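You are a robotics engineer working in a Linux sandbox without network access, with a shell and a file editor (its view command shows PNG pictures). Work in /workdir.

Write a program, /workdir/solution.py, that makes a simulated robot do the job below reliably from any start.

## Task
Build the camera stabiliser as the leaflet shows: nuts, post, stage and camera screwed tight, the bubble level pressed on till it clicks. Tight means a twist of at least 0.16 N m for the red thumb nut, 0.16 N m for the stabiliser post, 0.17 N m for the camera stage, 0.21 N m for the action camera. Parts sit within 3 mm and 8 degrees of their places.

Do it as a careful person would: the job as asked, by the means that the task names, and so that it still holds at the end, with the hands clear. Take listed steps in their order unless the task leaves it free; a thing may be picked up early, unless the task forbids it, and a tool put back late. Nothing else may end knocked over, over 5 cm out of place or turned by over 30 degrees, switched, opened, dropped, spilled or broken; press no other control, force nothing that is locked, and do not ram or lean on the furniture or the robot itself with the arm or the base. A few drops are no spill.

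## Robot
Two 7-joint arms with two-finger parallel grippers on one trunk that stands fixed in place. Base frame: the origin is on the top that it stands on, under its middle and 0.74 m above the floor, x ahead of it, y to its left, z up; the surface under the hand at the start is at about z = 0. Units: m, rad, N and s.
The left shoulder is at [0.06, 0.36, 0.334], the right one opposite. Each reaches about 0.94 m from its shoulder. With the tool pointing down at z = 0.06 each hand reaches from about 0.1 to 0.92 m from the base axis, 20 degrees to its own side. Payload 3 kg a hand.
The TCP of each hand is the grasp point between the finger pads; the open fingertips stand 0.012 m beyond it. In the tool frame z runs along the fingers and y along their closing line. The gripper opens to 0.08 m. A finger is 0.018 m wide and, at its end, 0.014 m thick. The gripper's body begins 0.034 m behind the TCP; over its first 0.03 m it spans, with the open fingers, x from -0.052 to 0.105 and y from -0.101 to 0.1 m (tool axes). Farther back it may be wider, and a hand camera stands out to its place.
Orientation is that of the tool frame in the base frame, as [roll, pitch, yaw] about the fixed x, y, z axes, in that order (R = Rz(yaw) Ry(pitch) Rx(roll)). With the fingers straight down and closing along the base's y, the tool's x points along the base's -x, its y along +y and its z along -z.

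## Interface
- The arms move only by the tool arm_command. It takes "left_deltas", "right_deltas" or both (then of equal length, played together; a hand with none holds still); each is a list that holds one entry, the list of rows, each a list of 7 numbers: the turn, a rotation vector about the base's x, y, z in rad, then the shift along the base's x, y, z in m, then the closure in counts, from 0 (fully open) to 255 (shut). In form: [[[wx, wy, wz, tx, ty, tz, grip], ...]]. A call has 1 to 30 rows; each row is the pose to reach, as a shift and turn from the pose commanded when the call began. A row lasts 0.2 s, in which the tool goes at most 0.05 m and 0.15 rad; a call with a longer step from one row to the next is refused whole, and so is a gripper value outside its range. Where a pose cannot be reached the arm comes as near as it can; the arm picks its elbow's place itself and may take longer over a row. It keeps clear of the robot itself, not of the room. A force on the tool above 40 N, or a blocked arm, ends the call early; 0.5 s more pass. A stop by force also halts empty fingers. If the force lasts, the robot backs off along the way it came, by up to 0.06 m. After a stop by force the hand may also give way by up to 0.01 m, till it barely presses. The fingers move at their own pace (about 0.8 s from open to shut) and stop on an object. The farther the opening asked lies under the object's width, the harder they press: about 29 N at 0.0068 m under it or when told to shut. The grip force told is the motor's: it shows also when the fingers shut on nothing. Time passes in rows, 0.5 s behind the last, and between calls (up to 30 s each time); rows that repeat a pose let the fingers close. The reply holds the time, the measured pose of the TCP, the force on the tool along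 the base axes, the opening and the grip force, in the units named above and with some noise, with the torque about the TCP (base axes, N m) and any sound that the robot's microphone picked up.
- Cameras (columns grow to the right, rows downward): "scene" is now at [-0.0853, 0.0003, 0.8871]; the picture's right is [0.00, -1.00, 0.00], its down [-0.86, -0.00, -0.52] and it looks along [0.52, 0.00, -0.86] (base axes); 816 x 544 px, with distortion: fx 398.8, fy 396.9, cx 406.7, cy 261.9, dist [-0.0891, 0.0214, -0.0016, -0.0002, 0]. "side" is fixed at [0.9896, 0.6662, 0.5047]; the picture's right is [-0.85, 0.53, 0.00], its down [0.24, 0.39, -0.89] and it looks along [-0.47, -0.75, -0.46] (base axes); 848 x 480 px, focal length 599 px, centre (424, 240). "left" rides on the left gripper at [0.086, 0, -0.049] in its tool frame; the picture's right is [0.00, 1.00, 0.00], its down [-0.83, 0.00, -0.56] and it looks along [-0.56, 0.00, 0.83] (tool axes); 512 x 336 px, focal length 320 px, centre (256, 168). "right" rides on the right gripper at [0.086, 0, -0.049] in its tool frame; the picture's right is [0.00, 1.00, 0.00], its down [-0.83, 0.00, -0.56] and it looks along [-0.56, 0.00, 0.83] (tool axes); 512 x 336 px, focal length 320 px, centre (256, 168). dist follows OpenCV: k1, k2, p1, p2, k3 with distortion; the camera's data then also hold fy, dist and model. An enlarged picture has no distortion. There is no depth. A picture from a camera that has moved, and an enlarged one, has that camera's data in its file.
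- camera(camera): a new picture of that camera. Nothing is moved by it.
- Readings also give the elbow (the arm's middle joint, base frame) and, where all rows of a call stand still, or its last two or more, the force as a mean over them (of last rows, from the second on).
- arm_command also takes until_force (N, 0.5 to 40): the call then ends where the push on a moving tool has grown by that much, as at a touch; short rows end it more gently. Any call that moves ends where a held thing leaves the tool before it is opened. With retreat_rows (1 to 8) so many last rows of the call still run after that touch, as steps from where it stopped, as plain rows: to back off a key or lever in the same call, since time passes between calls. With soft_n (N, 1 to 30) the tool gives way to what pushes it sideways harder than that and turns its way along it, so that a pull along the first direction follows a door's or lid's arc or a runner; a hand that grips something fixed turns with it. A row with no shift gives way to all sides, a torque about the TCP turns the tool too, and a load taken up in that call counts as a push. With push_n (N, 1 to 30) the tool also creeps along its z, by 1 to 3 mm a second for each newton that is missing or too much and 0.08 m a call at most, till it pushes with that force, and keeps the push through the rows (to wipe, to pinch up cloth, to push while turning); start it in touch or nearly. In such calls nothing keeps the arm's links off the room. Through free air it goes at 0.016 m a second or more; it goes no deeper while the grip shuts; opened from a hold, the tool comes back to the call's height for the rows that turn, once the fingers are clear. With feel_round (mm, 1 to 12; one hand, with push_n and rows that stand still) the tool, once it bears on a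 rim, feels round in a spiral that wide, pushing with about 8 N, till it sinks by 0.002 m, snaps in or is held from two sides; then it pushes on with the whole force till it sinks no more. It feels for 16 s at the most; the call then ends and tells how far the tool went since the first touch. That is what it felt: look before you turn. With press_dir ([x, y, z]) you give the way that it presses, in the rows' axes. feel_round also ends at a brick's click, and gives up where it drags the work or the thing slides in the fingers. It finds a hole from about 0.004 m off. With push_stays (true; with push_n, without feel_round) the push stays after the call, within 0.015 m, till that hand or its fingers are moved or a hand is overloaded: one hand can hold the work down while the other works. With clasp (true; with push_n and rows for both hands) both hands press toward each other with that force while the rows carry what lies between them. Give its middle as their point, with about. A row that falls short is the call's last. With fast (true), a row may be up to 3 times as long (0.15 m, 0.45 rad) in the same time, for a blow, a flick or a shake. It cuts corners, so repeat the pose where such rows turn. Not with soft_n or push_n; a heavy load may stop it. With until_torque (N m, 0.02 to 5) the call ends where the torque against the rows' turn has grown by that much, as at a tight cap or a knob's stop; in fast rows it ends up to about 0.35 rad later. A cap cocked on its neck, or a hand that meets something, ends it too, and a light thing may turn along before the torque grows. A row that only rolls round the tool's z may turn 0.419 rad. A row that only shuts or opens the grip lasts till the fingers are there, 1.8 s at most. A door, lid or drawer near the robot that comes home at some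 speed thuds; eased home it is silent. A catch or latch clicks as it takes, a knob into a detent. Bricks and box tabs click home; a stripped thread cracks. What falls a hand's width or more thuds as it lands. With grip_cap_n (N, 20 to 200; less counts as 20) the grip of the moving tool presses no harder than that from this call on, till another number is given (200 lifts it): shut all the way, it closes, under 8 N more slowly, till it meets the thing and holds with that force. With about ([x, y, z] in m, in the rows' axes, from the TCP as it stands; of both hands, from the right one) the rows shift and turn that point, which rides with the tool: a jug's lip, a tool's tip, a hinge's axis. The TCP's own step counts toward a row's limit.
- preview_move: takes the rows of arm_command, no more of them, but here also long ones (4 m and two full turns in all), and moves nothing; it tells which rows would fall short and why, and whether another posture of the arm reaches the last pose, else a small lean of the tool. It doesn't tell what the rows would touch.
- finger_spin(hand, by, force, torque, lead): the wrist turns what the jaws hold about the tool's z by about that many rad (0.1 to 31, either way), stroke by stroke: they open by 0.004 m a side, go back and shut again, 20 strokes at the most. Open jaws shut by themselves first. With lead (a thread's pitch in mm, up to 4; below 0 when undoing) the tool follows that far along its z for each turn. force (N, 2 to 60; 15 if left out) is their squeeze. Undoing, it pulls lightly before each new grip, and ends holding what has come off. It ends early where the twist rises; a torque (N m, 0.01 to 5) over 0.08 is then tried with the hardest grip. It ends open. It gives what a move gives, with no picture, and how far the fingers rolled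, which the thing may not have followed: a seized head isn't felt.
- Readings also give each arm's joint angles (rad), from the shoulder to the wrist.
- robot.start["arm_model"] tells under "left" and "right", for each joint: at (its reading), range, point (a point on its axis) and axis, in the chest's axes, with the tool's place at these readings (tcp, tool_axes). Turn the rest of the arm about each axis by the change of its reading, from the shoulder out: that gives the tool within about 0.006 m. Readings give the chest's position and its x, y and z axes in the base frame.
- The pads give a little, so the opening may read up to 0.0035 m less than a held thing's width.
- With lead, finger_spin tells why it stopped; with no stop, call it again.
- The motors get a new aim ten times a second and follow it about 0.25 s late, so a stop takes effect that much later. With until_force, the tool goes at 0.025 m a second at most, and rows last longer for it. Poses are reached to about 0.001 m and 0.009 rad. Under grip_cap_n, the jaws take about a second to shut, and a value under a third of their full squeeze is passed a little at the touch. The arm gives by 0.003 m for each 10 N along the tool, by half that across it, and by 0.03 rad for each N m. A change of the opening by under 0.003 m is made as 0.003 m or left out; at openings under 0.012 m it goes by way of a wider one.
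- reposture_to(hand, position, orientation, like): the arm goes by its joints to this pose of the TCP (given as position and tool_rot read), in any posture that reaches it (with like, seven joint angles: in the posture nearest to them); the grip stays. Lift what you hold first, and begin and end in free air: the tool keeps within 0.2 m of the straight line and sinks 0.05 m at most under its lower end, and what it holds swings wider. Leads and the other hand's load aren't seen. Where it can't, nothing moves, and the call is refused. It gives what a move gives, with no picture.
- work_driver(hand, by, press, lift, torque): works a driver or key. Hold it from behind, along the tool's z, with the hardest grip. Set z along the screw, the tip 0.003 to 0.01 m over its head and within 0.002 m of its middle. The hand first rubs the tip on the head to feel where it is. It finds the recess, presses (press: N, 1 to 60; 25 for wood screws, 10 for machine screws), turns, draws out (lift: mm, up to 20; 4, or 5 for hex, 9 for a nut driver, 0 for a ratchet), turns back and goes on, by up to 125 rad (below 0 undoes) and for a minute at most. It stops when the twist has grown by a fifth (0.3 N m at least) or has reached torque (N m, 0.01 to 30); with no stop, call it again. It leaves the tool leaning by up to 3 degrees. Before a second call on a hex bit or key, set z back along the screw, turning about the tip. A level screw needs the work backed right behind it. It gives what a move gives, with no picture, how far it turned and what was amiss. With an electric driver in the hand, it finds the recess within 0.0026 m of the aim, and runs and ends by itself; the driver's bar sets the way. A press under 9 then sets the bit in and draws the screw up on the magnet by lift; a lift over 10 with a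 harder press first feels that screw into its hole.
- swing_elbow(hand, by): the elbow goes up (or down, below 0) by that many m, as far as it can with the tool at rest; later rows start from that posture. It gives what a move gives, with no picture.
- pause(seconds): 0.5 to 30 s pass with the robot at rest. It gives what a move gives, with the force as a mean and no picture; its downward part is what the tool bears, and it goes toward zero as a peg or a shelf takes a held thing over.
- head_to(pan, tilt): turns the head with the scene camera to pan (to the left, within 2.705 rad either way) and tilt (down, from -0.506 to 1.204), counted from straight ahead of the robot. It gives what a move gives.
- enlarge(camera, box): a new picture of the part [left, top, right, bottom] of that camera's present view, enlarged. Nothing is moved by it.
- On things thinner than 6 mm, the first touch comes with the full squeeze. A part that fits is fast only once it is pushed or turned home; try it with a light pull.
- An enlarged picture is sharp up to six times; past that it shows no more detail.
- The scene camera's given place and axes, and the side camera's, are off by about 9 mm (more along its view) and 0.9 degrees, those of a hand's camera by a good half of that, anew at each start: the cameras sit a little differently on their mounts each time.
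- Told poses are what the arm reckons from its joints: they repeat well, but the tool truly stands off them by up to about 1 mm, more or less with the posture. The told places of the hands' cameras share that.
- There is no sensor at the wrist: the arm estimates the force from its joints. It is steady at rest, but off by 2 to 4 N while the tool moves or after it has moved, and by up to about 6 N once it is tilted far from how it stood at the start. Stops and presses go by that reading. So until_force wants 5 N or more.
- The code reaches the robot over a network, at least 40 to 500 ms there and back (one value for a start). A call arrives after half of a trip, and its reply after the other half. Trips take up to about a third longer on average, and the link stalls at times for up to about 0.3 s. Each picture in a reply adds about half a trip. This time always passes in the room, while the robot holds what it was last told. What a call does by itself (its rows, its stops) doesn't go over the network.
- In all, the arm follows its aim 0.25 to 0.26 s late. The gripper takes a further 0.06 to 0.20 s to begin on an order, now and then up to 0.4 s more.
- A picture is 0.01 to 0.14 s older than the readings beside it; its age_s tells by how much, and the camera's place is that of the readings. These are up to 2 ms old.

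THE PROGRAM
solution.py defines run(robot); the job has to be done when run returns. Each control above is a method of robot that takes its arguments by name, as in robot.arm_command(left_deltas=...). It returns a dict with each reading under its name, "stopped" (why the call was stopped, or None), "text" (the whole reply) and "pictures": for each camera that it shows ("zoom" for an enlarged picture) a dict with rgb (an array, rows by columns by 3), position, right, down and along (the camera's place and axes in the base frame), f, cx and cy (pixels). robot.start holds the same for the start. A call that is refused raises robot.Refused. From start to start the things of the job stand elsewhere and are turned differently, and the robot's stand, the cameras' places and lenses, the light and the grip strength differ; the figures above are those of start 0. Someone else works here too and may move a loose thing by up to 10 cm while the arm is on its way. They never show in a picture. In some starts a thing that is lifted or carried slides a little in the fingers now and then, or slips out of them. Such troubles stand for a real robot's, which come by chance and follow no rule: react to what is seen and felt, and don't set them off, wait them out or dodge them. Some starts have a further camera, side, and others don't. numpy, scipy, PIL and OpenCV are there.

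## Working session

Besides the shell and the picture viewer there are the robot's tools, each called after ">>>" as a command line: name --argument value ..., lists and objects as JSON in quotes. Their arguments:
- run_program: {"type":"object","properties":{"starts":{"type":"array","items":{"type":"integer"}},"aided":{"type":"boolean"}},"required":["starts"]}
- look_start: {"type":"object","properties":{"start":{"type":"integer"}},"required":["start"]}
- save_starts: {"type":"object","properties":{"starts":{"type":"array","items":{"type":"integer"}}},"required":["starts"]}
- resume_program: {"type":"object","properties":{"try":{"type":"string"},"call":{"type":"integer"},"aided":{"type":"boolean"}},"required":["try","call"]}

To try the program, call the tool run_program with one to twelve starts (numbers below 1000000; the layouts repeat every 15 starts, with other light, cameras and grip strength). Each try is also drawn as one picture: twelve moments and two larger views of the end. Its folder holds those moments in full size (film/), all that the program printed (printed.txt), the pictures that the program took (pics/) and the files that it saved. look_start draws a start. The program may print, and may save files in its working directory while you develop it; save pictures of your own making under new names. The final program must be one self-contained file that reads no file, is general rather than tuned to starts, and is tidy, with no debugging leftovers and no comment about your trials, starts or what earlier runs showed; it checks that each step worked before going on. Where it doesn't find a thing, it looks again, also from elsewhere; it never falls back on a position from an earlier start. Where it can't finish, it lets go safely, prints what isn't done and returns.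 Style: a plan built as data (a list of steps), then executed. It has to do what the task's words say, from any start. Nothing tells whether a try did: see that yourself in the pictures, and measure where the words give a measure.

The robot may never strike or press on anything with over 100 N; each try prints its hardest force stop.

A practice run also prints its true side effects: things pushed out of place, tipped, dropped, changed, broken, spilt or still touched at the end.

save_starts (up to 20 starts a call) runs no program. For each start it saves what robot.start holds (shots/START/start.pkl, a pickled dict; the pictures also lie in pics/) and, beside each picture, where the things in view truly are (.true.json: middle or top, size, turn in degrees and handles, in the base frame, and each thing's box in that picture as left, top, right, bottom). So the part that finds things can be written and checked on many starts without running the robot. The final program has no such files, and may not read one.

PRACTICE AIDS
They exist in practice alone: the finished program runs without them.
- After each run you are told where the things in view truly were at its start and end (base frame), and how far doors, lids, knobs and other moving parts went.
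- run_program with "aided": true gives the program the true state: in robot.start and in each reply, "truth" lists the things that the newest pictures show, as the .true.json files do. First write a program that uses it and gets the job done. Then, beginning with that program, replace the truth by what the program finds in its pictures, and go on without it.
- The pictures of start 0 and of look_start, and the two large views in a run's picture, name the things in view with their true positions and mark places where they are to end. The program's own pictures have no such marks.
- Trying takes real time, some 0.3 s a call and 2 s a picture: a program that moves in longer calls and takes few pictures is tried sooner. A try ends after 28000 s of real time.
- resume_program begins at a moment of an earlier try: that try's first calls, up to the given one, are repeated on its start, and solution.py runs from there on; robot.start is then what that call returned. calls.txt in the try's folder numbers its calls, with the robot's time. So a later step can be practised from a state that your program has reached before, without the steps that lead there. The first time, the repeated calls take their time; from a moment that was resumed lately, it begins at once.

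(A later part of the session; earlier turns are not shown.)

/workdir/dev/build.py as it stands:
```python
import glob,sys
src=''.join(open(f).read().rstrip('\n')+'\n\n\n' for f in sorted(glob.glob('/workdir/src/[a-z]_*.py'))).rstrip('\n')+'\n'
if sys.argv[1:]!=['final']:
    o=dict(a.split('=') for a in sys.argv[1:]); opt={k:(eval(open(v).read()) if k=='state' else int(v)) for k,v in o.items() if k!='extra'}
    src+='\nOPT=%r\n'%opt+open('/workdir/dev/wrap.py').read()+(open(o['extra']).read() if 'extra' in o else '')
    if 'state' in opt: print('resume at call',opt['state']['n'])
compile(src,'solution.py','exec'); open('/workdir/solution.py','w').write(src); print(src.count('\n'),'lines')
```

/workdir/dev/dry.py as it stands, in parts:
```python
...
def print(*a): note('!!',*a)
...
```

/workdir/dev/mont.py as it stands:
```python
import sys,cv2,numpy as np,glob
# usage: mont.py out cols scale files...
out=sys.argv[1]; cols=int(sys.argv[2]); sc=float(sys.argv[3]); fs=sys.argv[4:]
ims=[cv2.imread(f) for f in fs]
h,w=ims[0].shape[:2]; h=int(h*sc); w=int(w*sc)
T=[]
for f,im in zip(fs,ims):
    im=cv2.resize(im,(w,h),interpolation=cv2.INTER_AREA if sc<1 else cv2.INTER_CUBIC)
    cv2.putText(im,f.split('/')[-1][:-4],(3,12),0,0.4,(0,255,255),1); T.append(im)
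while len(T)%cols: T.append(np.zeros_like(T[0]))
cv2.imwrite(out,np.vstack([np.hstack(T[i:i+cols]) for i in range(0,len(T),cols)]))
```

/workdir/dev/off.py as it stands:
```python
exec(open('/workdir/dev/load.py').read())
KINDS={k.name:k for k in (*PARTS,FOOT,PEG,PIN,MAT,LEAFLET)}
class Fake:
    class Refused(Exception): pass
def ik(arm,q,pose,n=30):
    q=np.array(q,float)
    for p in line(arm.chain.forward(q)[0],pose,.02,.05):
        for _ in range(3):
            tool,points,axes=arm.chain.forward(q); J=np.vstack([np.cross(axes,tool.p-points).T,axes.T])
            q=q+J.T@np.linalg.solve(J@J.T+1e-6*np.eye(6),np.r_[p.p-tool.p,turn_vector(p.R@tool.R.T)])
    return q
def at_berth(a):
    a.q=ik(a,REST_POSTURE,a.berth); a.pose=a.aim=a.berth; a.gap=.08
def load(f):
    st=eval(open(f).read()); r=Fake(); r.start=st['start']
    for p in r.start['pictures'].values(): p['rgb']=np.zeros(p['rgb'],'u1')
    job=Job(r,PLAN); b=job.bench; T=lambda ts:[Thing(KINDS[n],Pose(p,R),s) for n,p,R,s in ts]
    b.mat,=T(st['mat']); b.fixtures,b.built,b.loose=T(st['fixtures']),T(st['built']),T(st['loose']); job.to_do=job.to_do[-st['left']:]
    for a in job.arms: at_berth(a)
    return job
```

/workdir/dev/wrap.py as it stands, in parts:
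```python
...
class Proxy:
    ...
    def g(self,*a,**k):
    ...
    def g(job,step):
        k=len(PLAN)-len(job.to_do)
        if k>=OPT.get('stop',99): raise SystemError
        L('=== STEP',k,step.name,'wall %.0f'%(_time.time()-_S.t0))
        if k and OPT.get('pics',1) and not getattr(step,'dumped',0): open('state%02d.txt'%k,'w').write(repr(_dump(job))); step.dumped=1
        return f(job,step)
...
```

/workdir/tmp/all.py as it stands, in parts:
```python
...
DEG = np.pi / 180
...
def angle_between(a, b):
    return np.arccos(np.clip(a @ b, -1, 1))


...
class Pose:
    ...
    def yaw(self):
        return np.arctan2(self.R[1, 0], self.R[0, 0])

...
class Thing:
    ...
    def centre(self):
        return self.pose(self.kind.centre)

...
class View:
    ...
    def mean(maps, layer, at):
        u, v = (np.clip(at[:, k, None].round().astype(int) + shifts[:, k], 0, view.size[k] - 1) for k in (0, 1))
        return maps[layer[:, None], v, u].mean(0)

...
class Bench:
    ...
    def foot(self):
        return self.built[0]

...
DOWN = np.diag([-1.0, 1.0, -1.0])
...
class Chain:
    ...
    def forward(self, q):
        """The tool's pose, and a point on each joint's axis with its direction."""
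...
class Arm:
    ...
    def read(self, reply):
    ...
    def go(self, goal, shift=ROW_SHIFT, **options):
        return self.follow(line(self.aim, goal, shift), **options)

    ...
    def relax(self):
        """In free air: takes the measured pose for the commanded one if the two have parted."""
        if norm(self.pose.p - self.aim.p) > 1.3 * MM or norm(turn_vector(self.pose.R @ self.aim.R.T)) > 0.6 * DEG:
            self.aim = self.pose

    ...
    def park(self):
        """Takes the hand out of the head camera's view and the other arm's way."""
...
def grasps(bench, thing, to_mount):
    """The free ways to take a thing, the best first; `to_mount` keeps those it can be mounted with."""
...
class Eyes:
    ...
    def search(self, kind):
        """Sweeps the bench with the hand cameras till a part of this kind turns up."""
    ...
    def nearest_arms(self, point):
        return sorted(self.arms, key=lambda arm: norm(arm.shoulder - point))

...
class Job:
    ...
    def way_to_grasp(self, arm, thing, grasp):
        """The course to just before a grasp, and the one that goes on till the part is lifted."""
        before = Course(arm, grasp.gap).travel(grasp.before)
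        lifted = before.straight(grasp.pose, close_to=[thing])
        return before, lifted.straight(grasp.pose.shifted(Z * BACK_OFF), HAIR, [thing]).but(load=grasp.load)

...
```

```bash
cd /workdir; grep -h "torque=" runs/020_*/log.txt | grep "stopped" | wc -l; for s in 15 17 18 19 20 21 22 25; do echo "-- $s"; grep "torque=\|felt\|STEP" runs/020_start$s/log.txt | awk '/STEP/{s=$0; next} /felt/{print "   ",$0; next} /stopped/{print}' | sed 's/ gf.*stopped in//; s/ p \[.*\] yaw/ yaw/; s/tilt.*T \[/T [/; s/  */ /g' | cut -c1-100; done
```

```text
76
-- 15
 212 371.2 . r n12 g255 torque=0.3 yaw 76.4 T [0.09, -0.19, 0.07] gap 26.0 row 8: T; 
 235 428.4 . r n30 g255 torque=0.3 yaw 43.8 T [0.04, 0.1, -0.28] gap 26.0 row 30: T; 
 236 429.4 . r n4 g255 torque=0.3 yaw 42.0 T [0.12, 0.06, -0.31] gap 26.0 row 2: T; 
 236 429.4 felt True
 341 637.6 . r n30 g255 torque=0.3 yaw 135.8 T [-0.09, 0.01, -0.2] gap 26.0 row 14: T; 
 342 638.7 . r n4 g255 torque=0.3 yaw 129.5 T [-0.23, 0.01, -0.19] gap 26.0 row 3: T; 
 342 638.7 felt True
 404 772.0 . l n30 g255 torque=0.22 yaw 17.5 T [0.05, 0.03, 0.01] gap 13.8 row 7: T; 
 420 799.6 . l n13 g255 torque=0.22 yaw 12.1 T [-0.21, 0.1, -0.05] gap 13.8 row 3: T; 
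 431 817.6 . l n30 g255 torque=0.22 yaw 31.7 T [-0.07, -0.2, 0.09] gap 13.8 row 3: T; 
 437 829.0 . l n30 g255 torque=0.22 yaw -53.7 T [-0.26, 0.1, 0.12] gap 14.0 row 18: T; 
 443 837.8 . l n30 g255 torque=0.22 yaw 24.0 T [-0.12, -0.15, 0.06] gap 13.6 row 6: T; 
 449 851.4 . l n30 g255 torque=0.22 yaw -128.0 T [0.16, -0.11, -0.17] gap 14.0 row 29: T; 
 450 852.9 . l n4 g255 torque=0.22 yaw -140.5 T [-0.12, 0.13, -0.35] gap 14.0 row 3: T; 
 450 852.9 felt True
-- 17
 245 459.8 . r n30 g255 torque=0.3 yaw 175.7 T [0.29, -0.18, -0.32] gap 26.0 row 11: T; 
 246 460.9 . r n4 g255 torque=0.3 yaw 171.1 T [0.05, -0.01, -0.26] gap 26.0 row 3: T; 
 246 460.9 felt True
 352 685.8 . r n30 g255 torque=0.3 yaw 80.7 T [0.27, 0.01, -0.34] gap 25.9 row 23: T; 
 353 686.8 . r n4 g255 torque=0.3 yaw 78.5 T [0.29, -0.01, -0.32] gap 26.0 row 2: T; 
 353 686.8 felt True
 395 768.6 . l n13 g255 torque=0.22 yaw -100.4 T [0.02, -0.05, -0.07] gap 13.7 row 7: T; 
 396 770.5 . l n4 g255 torque=0.22 yaw -117.3 T [0.15, -0.04, -0.07] gap 13.7 row 4: T; 
 396 770.5 felt True
 413 801.6 . l n30 g255 torque=0.22 yaw 26.3 T [0.13, -0.29, -0.04] gap 13.8 row 2: T; 
 431 845.9 . l n30 g255 torque=0.22 yaw -71.1 T [0.27, -0.15, -0.18] gap 14.0 row 17: T; 
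 432 846.9 . l n4 g255 torque=0.22 yaw -72.7 T [0.15, 0.13, -0.27] gap 14.0 row 2: T; 
 432 846.9 felt True
-- 18
 214 372.9 . r n30 g255 torque=0.3 yaw 155.4 T [0.07, -0.19, 0.07] gap 26.9 row 9: T; 
 227 407.9 . r n12 g255 torque=0.3 yaw -8.0 T [0.1, 0.05, -0.05] gap 26.5 row 4: T; 
 228 409.0 . r n4 g255 torque=0.3 yaw -12.3 T [0.11, 0.02, 0.11] gap 26.2 row 3: T; 
 228 409.0 felt True
 288 529.3 . l n13 g255 torque=0.3 yaw -98.0 T [0.17, 0.07, 0.03] gap 26.2 row 7: T; 
 311 586.5 . l n30 g255 torque=0.3 yaw -97.2 T [0.38, 0.1, 0.13] gap 25.8 row 20: T; 
 312 588.3 . l n4 g255 torque=0.3 yaw -119.5 T [0.29, -0.14, 0.13] gap 25.8 row 4: T; 
 312 588.3 felt True
 360 674.7 . l n30 g255 torque=0.22 yaw 64.5 T [0.05, -0.04, 0.41] gap 13.9 row 2: T; 
 381 712.4 . l n13 g255 torque=0.22 yaw -163.5 T [0.3, -0.06, -0.11] gap 13.9 row 11: T; 
 387 721.2 . l n30 g255 torque=0.22 yaw 37.6 T [0.3, -0.23, 0.08] gap 13.6 row 4: T; 
 393 731.3 . l n30 g255 torque=0.22 yaw -4.9 T [-0.07, 0.12, 0.24] gap 13.9 row 12: T; 
 399 743.0 . l n30 g255 torque=0.22 yaw -51.1 T [0.21, -0.11, 0.06] gap 13.9 row 19: T; 
 400 744.0 . l n4 g255 torque=0.22 yaw -53.5 T [0.19, 0.07, -0.08] gap 13.6 row 2: T; 
 400 744.0 felt True
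-- 19
 287 495.1 . r n30 g255 torque=0.3 yaw -177.3 T [0.06, 0.19, -0.42] gap 25.6 row 10: T; 
 288 496.3 . r n4 g255 torque=0.3 yaw 172.4 T [0.09, 0.06, -0.3] gap 25.6 row 3: T; 
 288 496.3 felt True
 361 644.9 . r n30 g255 torque=0.3 yaw 144.5 T [-0.03, 0.04, -0.29] gap 26.1 row 13: T; 
 362 646.2 . r n4 g255 torque=0.3 yaw 133.8 T [0.16, 0.0, -0.38] gap 26.1 row 3: T; 
 362 646.2 felt True
 444 809.9 . l n13 g255 torque=0.22 yaw -176.4 T [-0.2, 0.02, 0.13] gap 13.7 row 11: T; 
 445 810.8 . l n4 g255 torque=0.22 yaw -177.4 T [-0.23, 0.15, 0.05] gap 13.8 row 2: T; 
 445 810.8 felt True
-- 20
 194 376.4 . r n12 g255 torque=0.3 yaw 168.1 T [-0.12, -0.14, -0.14] gap 26.6 row 3: T; 
 200 385.7 . r n13 g255 torque=0.3 yaw -142.1 T [0.04, -0.12, -0.05] gap 26.4 row 3: T; 
 233 470.5 . r n30 g255 torque=0.3 yaw 23.3 T [0.15, 0.05, 0.1] gap 26.4 row 29: T; 
 239 480.6 . r n30 g255 torque=0.3 yaw -138.5 T [0.1, 0.03, -0.32] gap 26.0 row 2: T; 
 240 481.9 . r n4 g255 torque=0.3 yaw -140.2 T [-0.01, 0.22, -0.51] gap 26.0 row 2: T; 
 240 481.9 felt True
 268 543.2 . r n30 g255 torque=0.3 yaw 152.6 T [0.0, 0.08, -0.03] gap 26.0 row 10: T; 
 294 595.7 . r n12 g255 torque=0.3 yaw 173.3 T [-0.21, -0.01, -0.15] gap 27.0 row 3: T; 
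 295 597.2 . r n4 g255 torque=0.3 yaw 163.8 T [-0.06, -0.09, -0.28] gap 27.0 row 3: T; 
 295 597.2 felt True
 323 668.5 . r n30 g255 torque=0.3 yaw 93.4 T [-0.27, 0.09, -0.06] gap 27.0 row 18: T; 
 330 690.3 . r n13 g255 torque=0.3 yaw -28.6 T [0.18, 0.04, -0.01] gap 26.8 row 8: T; 
 336 701.3 . r n30 g255 torque=0.3 yaw -157.9 T [0.18, 0.04, -0.24] gap 26.0 row 3: T; 
 337 702.6 . r n4 g255 torque=0.3 yaw -159.6 T [0.24, 0.28, -0.21] gap 26.0 row 2: T; 
 337 702.6 felt True
 402 856.1 . l n30 g255 torque=0.22 yaw 68.7 T [0.04, 0.0, -0.18] gap 13.9 row 5: T; 
 418 887.4 . l n13 g255 torque=0.22 yaw 9.3 T [0.24, 0.13, -0.07] gap 13.9 row 4: T; 
 429 909.2 . l n30 g255 torque=0.22 yaw 52.6 T [-0.04, -0.01, 0.09] gap 13.7 row 5: T; 
 435 918.1 . l n30 g255 torque=0.22 yaw 90.6 T [0.05, -0.1, -0.12] gap 14.1 row 3: T; 
 441 927.8 . l n30 g255 torque=0.22 yaw 64.0 T [0.19, 0.13, -0.17] gap 13.9 row 8: T; 
 448 945.3 . l n15 g255 torque=0.22 yaw -120.5 T [0.14, 0.11, -0.17] gap 13.9 row 4: T; 
 454 956.5 . l n30 g255 torque=0.22 yaw 85.4 T [0.06, 0.08, -0.21] gap 13.9 row 2: T; 
 455 957.7 . l n4 g255 torque=0.22 yaw 85.1 T [-0.17, 0.1, -0.09] gap 13.9 row 2: T; 
 455 957.7 felt True
-- 21
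 239 420.7 . r n30 g255 torque=0.3 yaw 175.4 T [0.05, 0.09, -0.12] gap 27.3 row 6: T; 
 257 466.9 . r n30 g255 torque=0.3 yaw 171.7 T [0.08, 0.17, -0.47] gap 26.2 row 6: T; 
 258 468.0 . r n4 g255 torque=0.3 yaw 170.1 T [-0.18, 0.15, -0.21] gap 26.2 row 2: T; 
 258 468.0 felt True
 327 615.9 . r n30 g255 torque=0.3 yaw 137.0 T [0.02, 0.3, -0.35] gap 27.3 row 8: T; 
 328 617.1 . r n4 g255 torque=0.3 yaw 130.3 T [-0.1, 0.22, -0.09] gap 27.3 row 3: T; 
 328 617.1 felt True
 385 724.1 . l n13 g255 torque=0.22 yaw -21.0 T [0.12, 0.11, -0.04] gap 13.8 row 3: T; 
 396 750.8 . l n30 g255 torque=0.22 yaw -164.5 T [-0.03, -0.18, 0.01] gap 14.0 row 29: T; 
 402 767.7 . l n30 g255 torque=0.22 yaw -149.5 T [-0.17, -0.09, 0.06] gap 13.8 row 28: T; 
 408 778.1 . l n30 g255 torque=0.22 yaw -11.8 T [0.11, -0.03, 0.01] gap 13.8 row 8: T; 
 414 785.9 . l n30 g255 torque=0.22 yaw 28.8 T [0.05, -0.1, -0.11] gap 13.8 row 3: T; 
 415 787.0 . l n4 g255 torque=0.22 yaw 23.7 T [0.03, -0.11, -0.15] gap 14.0 row 3: T; 
 415 787.0 felt True
-- 22
 239 486.1 . r n30 g255 torque=0.3 yaw 158.1 T [-0.21, 0.08, -0.24] gap 26.1 row 12: T; 
 240 487.3 . r n4 g255 torque=0.3 yaw 156.1 T [-0.12, 0.02, -0.18] gap 26.1 row 2: T; 
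 240 487.3 felt True
-- 25
 262 475.4 . r n30 g255 torque=0.3 yaw 155.8 T [-0.03, 0.1, -0.31] gap 26.0 row 13: T; 
 263 476.5 . r n4 g255 torque=0.3 yaw 150.3 T [-0.3, 0.31, -0.26] gap 27.0 row 3: T; 
 263 476.5 felt True
 336 644.8 . r n30 g255 torque=0.3 yaw 115.0 T [0.03, -0.06, -0.27] gap 26.0 row 15: T; 
 337 646.1 . r n4 g255 torque=0.3 yaw 107.5 T [-0.17, 0.24, -0.26] gap 26.0 row 3: T; 
 337 646.1 felt True
```

```bash
cd /workdir; cat > tmp/tq.py <<'EOF'
import re,glob,numpy as np
free=[]
for f in sorted(glob.glob('runs/02[01]_*/log.txt')):
    rows=[]; step=''; out=[]
    for l in open(f):
        if 'STEP' in l: step=l.split('STEP')[1].split('wall')[0].split()[-1]
        m=re.match(r' *(\d+) .*? \. ([lr]) .*?n(\d+) g(\d+) (\S*) ?p \[.*yaw (\S+) .*T \[(.*?)\] gap',l)
        if m: rows.append((int(m[1]),int(m[4]),m[5],float(m[6]),float(m[7].split(',')[2]),'stopped' in l,step))
        if 'felt True' in l: rows.append('felt')
        m=re.search(r'height (\S+) .*?\[.*?(\S+)\] yaw.*foot.*?\] yaw (\S+)',l)
        if m and len(rows) and out and out[-1].endswith('!'): out[-1]+=' h%s footyaw%s'%(m[1],m[3])
        if len(rows)>3 and m is None and rows[-1]!='felt' and ' . ' in l and rows[-1][1]<255:
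            felt=rows[-2]=='felt'; a=rows[-3] if felt else rows[-2]
            if a!='felt' and a[2].startswith('torque') and a[1]==255:
                d=a[4]-rows[-1][4]
                if felt: out.append('\n   %d %s %.2f!'%(a[0],step,d))
                else:
                    free.append(d)
                    if abs(d)>.08: out.append('\n   (%d %s %.2f %s)'%(a[0],step,d,a[5]))
    print(f,*out)
print(len(free),np.mean(free),np.std(free),np.percentile(free,[1,5,25,50,75,95,99]))
EOF
python tmp/tq.py
```

```text
runs/020_start15/log.txt 
   (218 nut 0.20 False) 
   236 nut -0.24! h1.2 footyaw90.7 
   342 nut -0.06! h0.5 footyaw90.0 
   450 post -0.21! h1.5 footyaw90.1
runs/020_start16/log.txt
runs/020_start17/log.txt 
   246 nut -0.22! h1.3 footyaw90.4 
   353 nut -0.23! h0.9 footyaw84.7 
   396 post 0.01! 
   (408 post 0.29 False) 
   432 post -0.30! h0.4 footyaw82.4
runs/020_start18/log.txt 
   228 nut 0.08! h1.2 footyaw90.5 
   312 nut 0.03! h0.6 footyaw89.9 
   (376 post -0.15 False) 
   400 post -0.05!
runs/020_start19/log.txt 
   (254 nut -0.11 False) 
   288 nut -0.23! h0.5 footyaw88.7 
   (318 nut 0.09 False) 
   (333 nut 0.12 False) 
   362 nut -0.08! h0.2 footyaw89.0 
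   445 post -0.13! h7.7 footyaw86.8
runs/020_start20/log.txt 
   (234 nut 0.34 False) 
   240 nut -0.31! h0.4 footyaw89.9 
   295 nut -0.04! h4.2 footyaw89.6 
   (331 nut 0.29 False) 
   337 nut -0.23! h0.4 footyaw89.3 
   (413 post -0.09 False) 
   (449 post 0.18 False) 
   455 post -0.06! h-0.1 footyaw89.6
runs/020_start21/log.txt 
   (228 nut 0.12 False) 
   (252 nut 0.09 False) 
   258 nut -0.05! h-0.1 footyaw89.5 
   (284 nut -0.16 False) 
   328 nut -0.07! h0.2 footyaw89.8 
   (397 post -0.09 False) 
   (409 post 0.16 False) 
   415 post -0.13! h0.1 footyaw85.2
runs/020_start22/log.txt 
   240 nut -0.19! h0.4 footyaw90.0
runs/020_start23/log.txt
runs/020_start25/log.txt 
   (224 nut -0.11 False) 
   263 nut -0.21! h0.8 footyaw90.3 
   (313 nut 0.34 False) 
   (319 nut 0.10 False) 
   337 nut -0.15! h0.8 footyaw89.5
runs/021_start20/log.txt 
   662 stage -0.02! h1000.0 footyaw89.6 
   690 stage -0.23! h1000.0 footyaw89.4
173 0.0036994219653179203 0.06731997487378405 [-0.1212 -0.054  -0.03   -0.01    0.01    0.108   0.304 ]
```

```bash
cd /workdir/runs/021_start20; python ../../dev/mont.py /workdir/tmp/m.png 3 1 v0699_19_examine.jpg v0699_20_examine.jpg v0694_18_sight.jpg v0705_21_failed_examine.jpg v0705_22_failed_examine.jpg v0711_24_survey.jpg; cat ../../dev/load.py | head -40; ls pics | tail -8
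```

```text
import glob,os,pickle,sys,time
os.environ['OMP_NUM_THREADS']=os.environ['OPENBLAS_NUM_THREADS']='1'
exec(compile(''.join(open(f).read() for f in sorted(glob.glob('/workdir/src/[a-z]_*.py'))),'/workdir/tmp/all.py','exec'))
open('/workdir/tmp/all.py','w').write(''.join(open(f).read() for f in sorted(glob.glob('/workdir/src/[a-z]_*.py'))))
np.set_printoptions(precision=3,suppress=True,linewidth=200); cv2.setNumThreads(1)
def draw(view,things,scale=1,label=True,others=()):
    im=cv2.resize(view.rgb[...,::-1].clip(0,255).astype('u1'),None,fx=scale,fy=scale,interpolation=cv2.INTER_CUBIC)
    for t in things:
        P,T=t.outline(view.eye,max(2.5*view.scale(t.centre)/scale,.5*MM)); P=P[view.in_sight(P,[o for o in (*things,*others) if o is not t])]
        for u in (view.project(P)+.5)*scale-.5: cv2.circle(im,(int(round(u[0])),int(round(u[1]))),0,(255,0,255),-1)
        u=view.project(t.centre)*scale
        if label and abs(u).max()<1e4: cv2.putText(im,'%s %.2f'%(t.kind.name[:5],t.score),(int(u[0])+15,int(u[1])-12),0,.4,(255,255,0),1)
    return im
def tile(ims,cols):
    ims=list(ims); h=max(i.shape[0] for i in ims); w=max(i.shape[1] for i in ims)
    ims=[np.pad(i,((0,h-i.shape[0]),(0,w-i.shape[1]),(0,0))) for i in ims]
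    while len(ims)%cols: ims.append(np.zeros_like(ims[0]))
    return np.vstack([np.hstack(ims[i:i+cols]) for i in range(0,len(ims),cols)])
import json
def pics(run):
    out=[]
    for f in sorted(glob.glob(run+'/pics/*.json'),key=lambda f:int(os.path.basename(f).split('_')[0])):
        d=json.load(open(f))
        if 'position' in d: d['file']=f[:-5]+'.png'; out.append(d)
    return out
def view_of(d,mount=Pose(),col=MAT_COLOUR*255):
    return View({**d,'rgb':cv2.imread(d['file'])[...,::-1]},mount,np.array(col))
766_zoom.json
766_zoom.png
771_zoom.json
771_zoom.png
772_zoom.json
772_zoom.png
774_zoom.json
774_zoom.png
```

View /workdir/tmp/m.png

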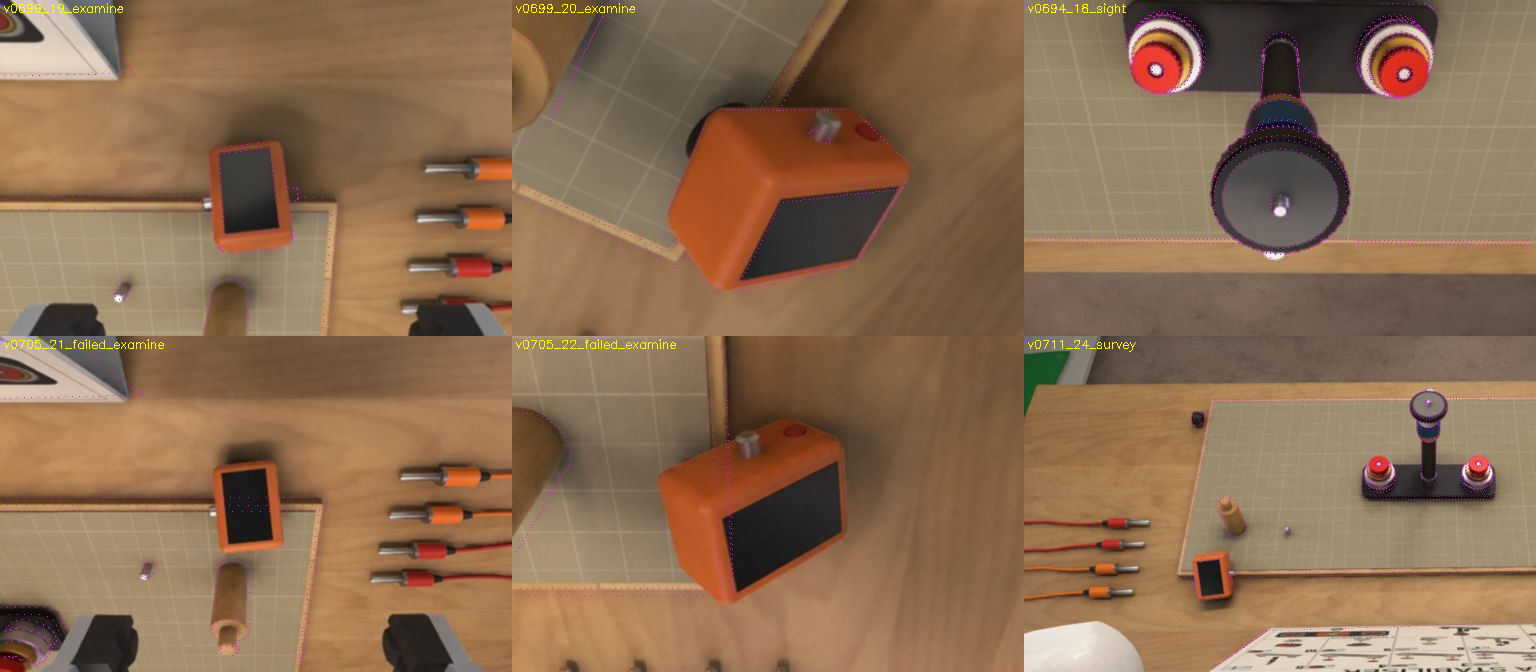

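```bash
cd /workdir; cat > dev/why.py <<'EOF'
exec(open('/workdir/dev/off.py').read())
from collections import Counter
def why(J,t):
    print(t.kind.name,(t.centre*1000).round(),'tilt %.0f'%(t.pose.tilt/DEG),'score %.2f'%t.score)
    for tm in (True,False):
        gs=grasps(J.bench,t,tm)
        for a in J.eyes.nearest_arms(t.centre):
            c=Counter(); ok=[]
            for i,g in enumerate(gs[:80]):
                b,l=J.way_to_grasp(a,t,g)
                c['ok' if l else 'reach' if not l.in_reach else 'blocked']+=1
                if l: ok.append('%d:lean%.0f/c%.1f'%(i,angle_between(g.pose.axis,-Z)/DEG,g.cost))
            print('  mount' if tm else '  any  ',len(gs),a.side,dict(c),*ok[:6])
if __name__=='__main__' and len(sys.argv)>1:
    J=load(sys.argv[1])
    print(J.arms[0].chain.range.T)
    for t in J.bench.fixtures: print(t.kind.name,(t.pose.p*1000).round(),round(t.pose.yaw/DEG),round(t.score,2))
    for t in J.bench.loose:
        if t.centre[0]<float(sys.argv[2]): why(J,t)
EOF
python dev/why.py runs/020_start16/state02.txt 0.38; python dev/why.py runs/020_start23/state02.txt 0.38;  python dev/why.py runs/021_start20/state17.txt 0.38
```

```text
[[-2.862 -1.728 -2.862  0.105 -2.862 -0.576 -3.648]
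 [ 2.862  1.728  2.862  3.037  2.862  3.124  2.077]]
leaflet [254.  14.   0.] 90 0.54
wooden peg [419. 176.  12.] -1 0.57
action camera [350. 129.  35.] tilt 91 score 0.65
  mount 0 left {}
  mount 0 right {}
  any   4 left {'blocked': 4}
  any   4 right {'blocked': 4}
small counterweight [ 375. -367.   16.] tilt 0 score 0.70
  mount 48 right {'blocked': 48}
  mount 48 left {'ok': 42, 'blocked': 6} 0:lean0/c0.3 1:lean0/c0.3 2:lean0/c0.3 3:lean0/c0.3 4:lean0/c0.3 5:lean0/c0.3
  any   96 right {'blocked': 65, 'ok': 13, 'reach': 2} 49:lean10/c0.4 51:lean10/c0.4 53:lean10/c0.4 55:lean10/c0.4 57:lean10/c0.4 59:lean10/c0.4
  any   96 left {'ok': 55, 'blocked': 25} 0:lean0/c0.3 1:lean0/c0.3 2:lean0/c0.3 3:lean0/c0.3 4:lean0/c0.3 5:lean0/c0.3
small counterweight [ 297. -373.    4.] tilt 0 score 0.63
  mount 48 right {'blocked': 48}
  mount 48 left {'ok': 40, 'blocked': 8} 0:lean0/c0.3 1:lean0/c0.3 2:lean0/c0.3 3:lean0/c0.3 4:lean0/c0.3 5:lean0/c0.3
  any   96 right {'blocked': 80}
  any   96 left {'ok': 45, 'blocked': 35} 0:lean0/c0.3 1:lean0/c0.3 2:lean0/c0.3 3:lean0/c0.3 4:lean0/c0.3 5:lean0/c0.3
[[-2.862 -1.728 -2.862  0.105 -2.862 -0.576 -3.648]
 [ 2.862  1.728  2.862  3.037  2.862  3.124  2.077]]
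leaflet [302.   1.   0.] 87 0.42
wooden peg [416. 176.  12.] 1 0.56
action camera [361.  16.  32.] tilt 89 score 0.67
  mount 0 left {}
  mount 0 right {}
  any   7 left {'ok': 5, 'blocked': 2} 0:lean32/c0.9 1:lean41/c1.0 2:lean51/c1.1 3:lean23/c1.1 4:lean23/c1.1
  any   7 right {'ok': 7} 0:lean32/c0.9 1:lean41/c1.0 2:lean51/c1.1 3:lean23/c1.1 4:lean23/c1.1 5:lean15/c1.2
stabiliser post [ 211. -123.   82.] tilt 0 score 0.19
  mount 0 right {}
  mount 0 left {}
  any   3 right {'blocked': 3}
  any   3 left {'blocked': 3}
red thumb nut [ 366. -227.   19.] tilt 0 score 0.75
  mount 48 right {'blocked': 48}
  mount 48 left {'ok': 40, 'blocked': 8} 0:lean0/c0.2 1:lean0/c0.2 2:lean0/c0.2 3:lean0/c0.2 4:lean0/c0.2 5:lean0/c0.2
  any   184 right {'blocked': 58, 'ok': 21, 'reach': 1} 38:lean10/c0.3 39:lean10/c0.3 40:lean10/c0.3 41:lean10/c0.3 43:lean10/c0.3 45:lean10/c0.3
  any   184 left {'ok': 67, 'blocked': 13} 0:lean0/c0.2 1:lean0/c0.2 2:lean0/c0.2 3:lean0/c0.2 4:lean0/c0.2 5:lean0/c0.2
large counterweight [ 367. -410.   17.] tilt 0 score 0.46
  mount 48 right {'blocked': 48}
  mount 48 left {'blocked': 48}
  any   96 right {'blocked': 62, 'ok': 12, 'reach': 6} 45:lean10/c0.4 47:lean10/c0.4 49:lean10/c0.4 51:lean10/c0.4 53:lean10/c0.4 55:lean10/c0.4
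  any   96 left {'blocked': 70, 'reach': 10}
large counterweight [ 322. -301.   12.] tilt 21 score 0.41
  mount 10 right {'blocked': 10}
  mount 10 left {'blocked': 10}
  any   49 right {'blocked': 37, 'ok': 12} 6:lean20/c0.3 7:lean20/c0.3 22:lean21/c0.7 23:lean21/c0.7 24:lean21/c0.7 25:lean21/c0.7
  any   49 left {'ok': 27, 'blocked': 22} 0:lean0/c0.1 1:lean0/c0.1 2:lean10/c0.2 4:lean10/c0.2 5:lean10/c0.2 6:lean20/c0.3
[[-2.862 -1.728 -2.862  0.105 -2.862 -0.576 -3.648]
 [ 2.862  1.728  2.862  3.037  2.862  3.124  2.077]]
leaflet [267.   8.   0.] 91 0.43
wooden peg [419. 276.  12.] -3 0.52
pin that the post stood on [410. 201.  12.] 0 0.0
action camera [327. 296.  23.] tilt 92 score 0.36
  mount 0 left {}
  mount 0 right {}
  any   13 left {'blocked': 13}
  any   13 right {'blocked': 13}
```

```bash
cd /workdir; cat > dev/x_near.py <<'EOF'

def extra(job):
    for a in job.arms: a.park()
    for a,s in zip(job.arms,(-1,1)):
      for x,y in ((.30,.37),(.27,.25),(.25,.36)):
        a.go(Pose((.45,s*y,.3),DOWN)); a.go(Pose((.45,s*y,.11),DOWN))
        for p in ((.38,s*y,.11),(.34,s*y,.11),(x,s*y,.11),(x,s*y,.2),(x,s*y,.3),(x,s*y,.11),(.45,s*y,.11)):
            if x<.29 and y<.3 and p[2]<.2: p=(p[0],p[1],.14)
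            r=a.go(Pose(p,DOWN)); print(a.side[0],p,(a.pose.p-p)*1000,(a.q*100).round().astype(int),(a.chain.forward(a.q)[1][3]*1000).round(),r)
            a.relax()
        a.park()
        break
EOF
python dev/build.py extra=dev/x_near.py; cd runs/020_start23; python ../../dev/mont.py /workdir/tmp/m.png 2 0.9 v0009_1_first_survey.jpg ../020_start16/v0009_1_first_survey.jpg ../020_start21/v0009_1_first_survey.jpg ../020_start22/v0009_1_first_survey.jpg
```

```text
2022 lines
```

>>> run_program --starts '[20]'

```text
start 20: the program ran to its end; ended at 51 s after 26 calls; force stops 0; side effects: none; picture: runs/022_start20/film.png
truly, at the start (base frame, m): large counterweight middle [0.574, -0.135, 0.017], turned 63.0 degrees; large counterweight middle [0.378, -0.227, 0.017], turned -5.0 degrees; small counterweight middle [0.419, -0.105, 0.017], turned 56.0 degrees; large counterweight middle [0.624, -0.225, 0.017], turned -132.0 degrees; large counterweight middle [0.349, -0.072, 0.017], turned 141.0 degrees; small counterweight middle [0.391, -0.167, 0.017], turned 96.0 degrees; bearing ring middle [0.545, 0.301, 0.016], turned -135.0 degrees; gimbal handle middle [0.296, 0.151, 0.014], turned 161.0 degrees; top collar middle [0.576, 0.033, 0.018], turned 37.0 degrees; red thumb nut middle [0.567, -0.3, 0.019], turned 173.0 degrees; red thumb nut middle [0.519, -0.37, 0.007], turned -117.0 degrees; stabiliser post middle [0.41, 0.2, 0.095], turned 90.0 degrees; camera stage middle [0.466, 0.201, 0.026], turned 66.0 degrees; action camera middle [0.336, 0.288, 0.029], turned 6.0 degrees; bubble level middle [0.625, 0.365, 0.011], turned -6.0 degrees; stabiliser foot middle [0.495, 0.0, 0.039], turned 90.0 degrees
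truly, at the end (base frame, m): large counterweight middle [0.574, -0.135, 0.017], turned 63.0 degrees; large counterweight middle [0.378, -0.227, 0.017], turned -5.0 degrees; small counterweight middle [0.419, -0.105, 0.017], turned 56.0 degrees; large counterweight middle [0.624, -0.225, 0.017], turned -132.0 degrees; large counterweight middle [0.349, -0.072, 0.017], turned 141.0 degrees; small counterweight middle [0.391, -0.167, 0.017], turned 96.0 degrees; bearing ring middle [0.545, 0.301, 0.016], turned -135.0 degrees; gimbal handle middle [0.296, 0.151, 0.014], turned 161.0 degrees; top collar middle [0.576, 0.033, 0.018], turned 37.0 degrees; red thumb nut middle [0.567, -0.3, 0.019], turned 173.0 degrees; red thumb nut middle [0.519, -0.37, 0.007], turned -117.0 degrees; stabiliser post middle [0.41, 0.2, 0.095], turned 90.0 degrees; camera stage middle [0.466, 0.201, 0.026], turned 66.0 degrees; action camera middle [0.336, 0.288, 0.029], turned 6.0 degrees; bubble level middle [0.625, 0.365, 0.011], turned -6.0 degrees; tour t-shirt middle [0.286, -0.486, 0.035], its own corners (two of the hem, then the upper outer ends) [[0.262, -0.426, 0.001], [0.309, -0.477, 0.001], [0.275, -0.592, 0.001], [0.247, -0.511, 0.001]], the middle of its top edge [0.264, -0.502, 0.077], 17% lying open
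r (0.38, -0.37, 0.11) [0.4 0.7 0.5] [  1 -14  -4 298  -3  30   0] [  97. -363.  658.] None
r (0.34, -0.37, 0.11) [0.6 0.2 0.2] [-108  -76  145  298  129   79  -85] [  33. -136.  570.] None
r (0.3, -0.37, 0.11) [20.4  0.5 -0.1] [-102 -102  150  303  143  102  -89] [ -8. -90. 505.] None
r (0.3, -0.37, 0.2) [ 20.4   0.5 -90.2] [-102 -102  150  303  143  102  -89] [ -8. -90. 505.] None
r (0.3, -0.37, 0.3) [  20.4    0.5 -190.2] [-102 -102  150  303  143  102  -89] [ -8. -90. 505.] None
r (0.3, -0.37, 0.11) [20.4  0.5 -0.2] [-102 -102  150  303  143  102  -89] [ -8. -90. 505.] None
r (0.45, -0.37, 0.11) [ 0.6 -0.3  0.1] [-150 -100  167  263  134  103  -90] [123. -84. 497.] None
l (0.38, 0.37, 0.11) [ 0.4 -0.4  0.2] [  1 -14  -4 297  -3  31   0] [ 98. 364. 658.] None
l (0.34, 0.37, 0.11) [0.4 0.2 0.2] [-108  -76  144  298  129   79  -86] [ 32. 136. 570.] None
l (0.3, 0.37, 0.11) [19.6 -0.3 -0.3] [-102 -104  151  303  144  104  -89] [ -9.  87. 499.] None
l (0.3, 0.37, 0.2) [ 19.8  -0.2 -90.3] [-102 -103  151  303  144  104  -89] [ -9.  87. 500.] None
l (0.3, 0.37, 0.3) [  19.8   -0.2 -190.3] [-102 -103  151  303  144  104  -89] [ -9.  87. 500.] None
l (0.3, 0.37, 0.11) [19.7 -0.2 -0.3] [-102 -103  151  303  144  104  -89] [ -9.  87. 500.] None
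l (0.45, 0.37, 0.11) [0.3 0.3 0. ] [-150 -103  166  263  136  106  -90] [121.  81. 491.] None
left 20 t 50.8 wall 50
```

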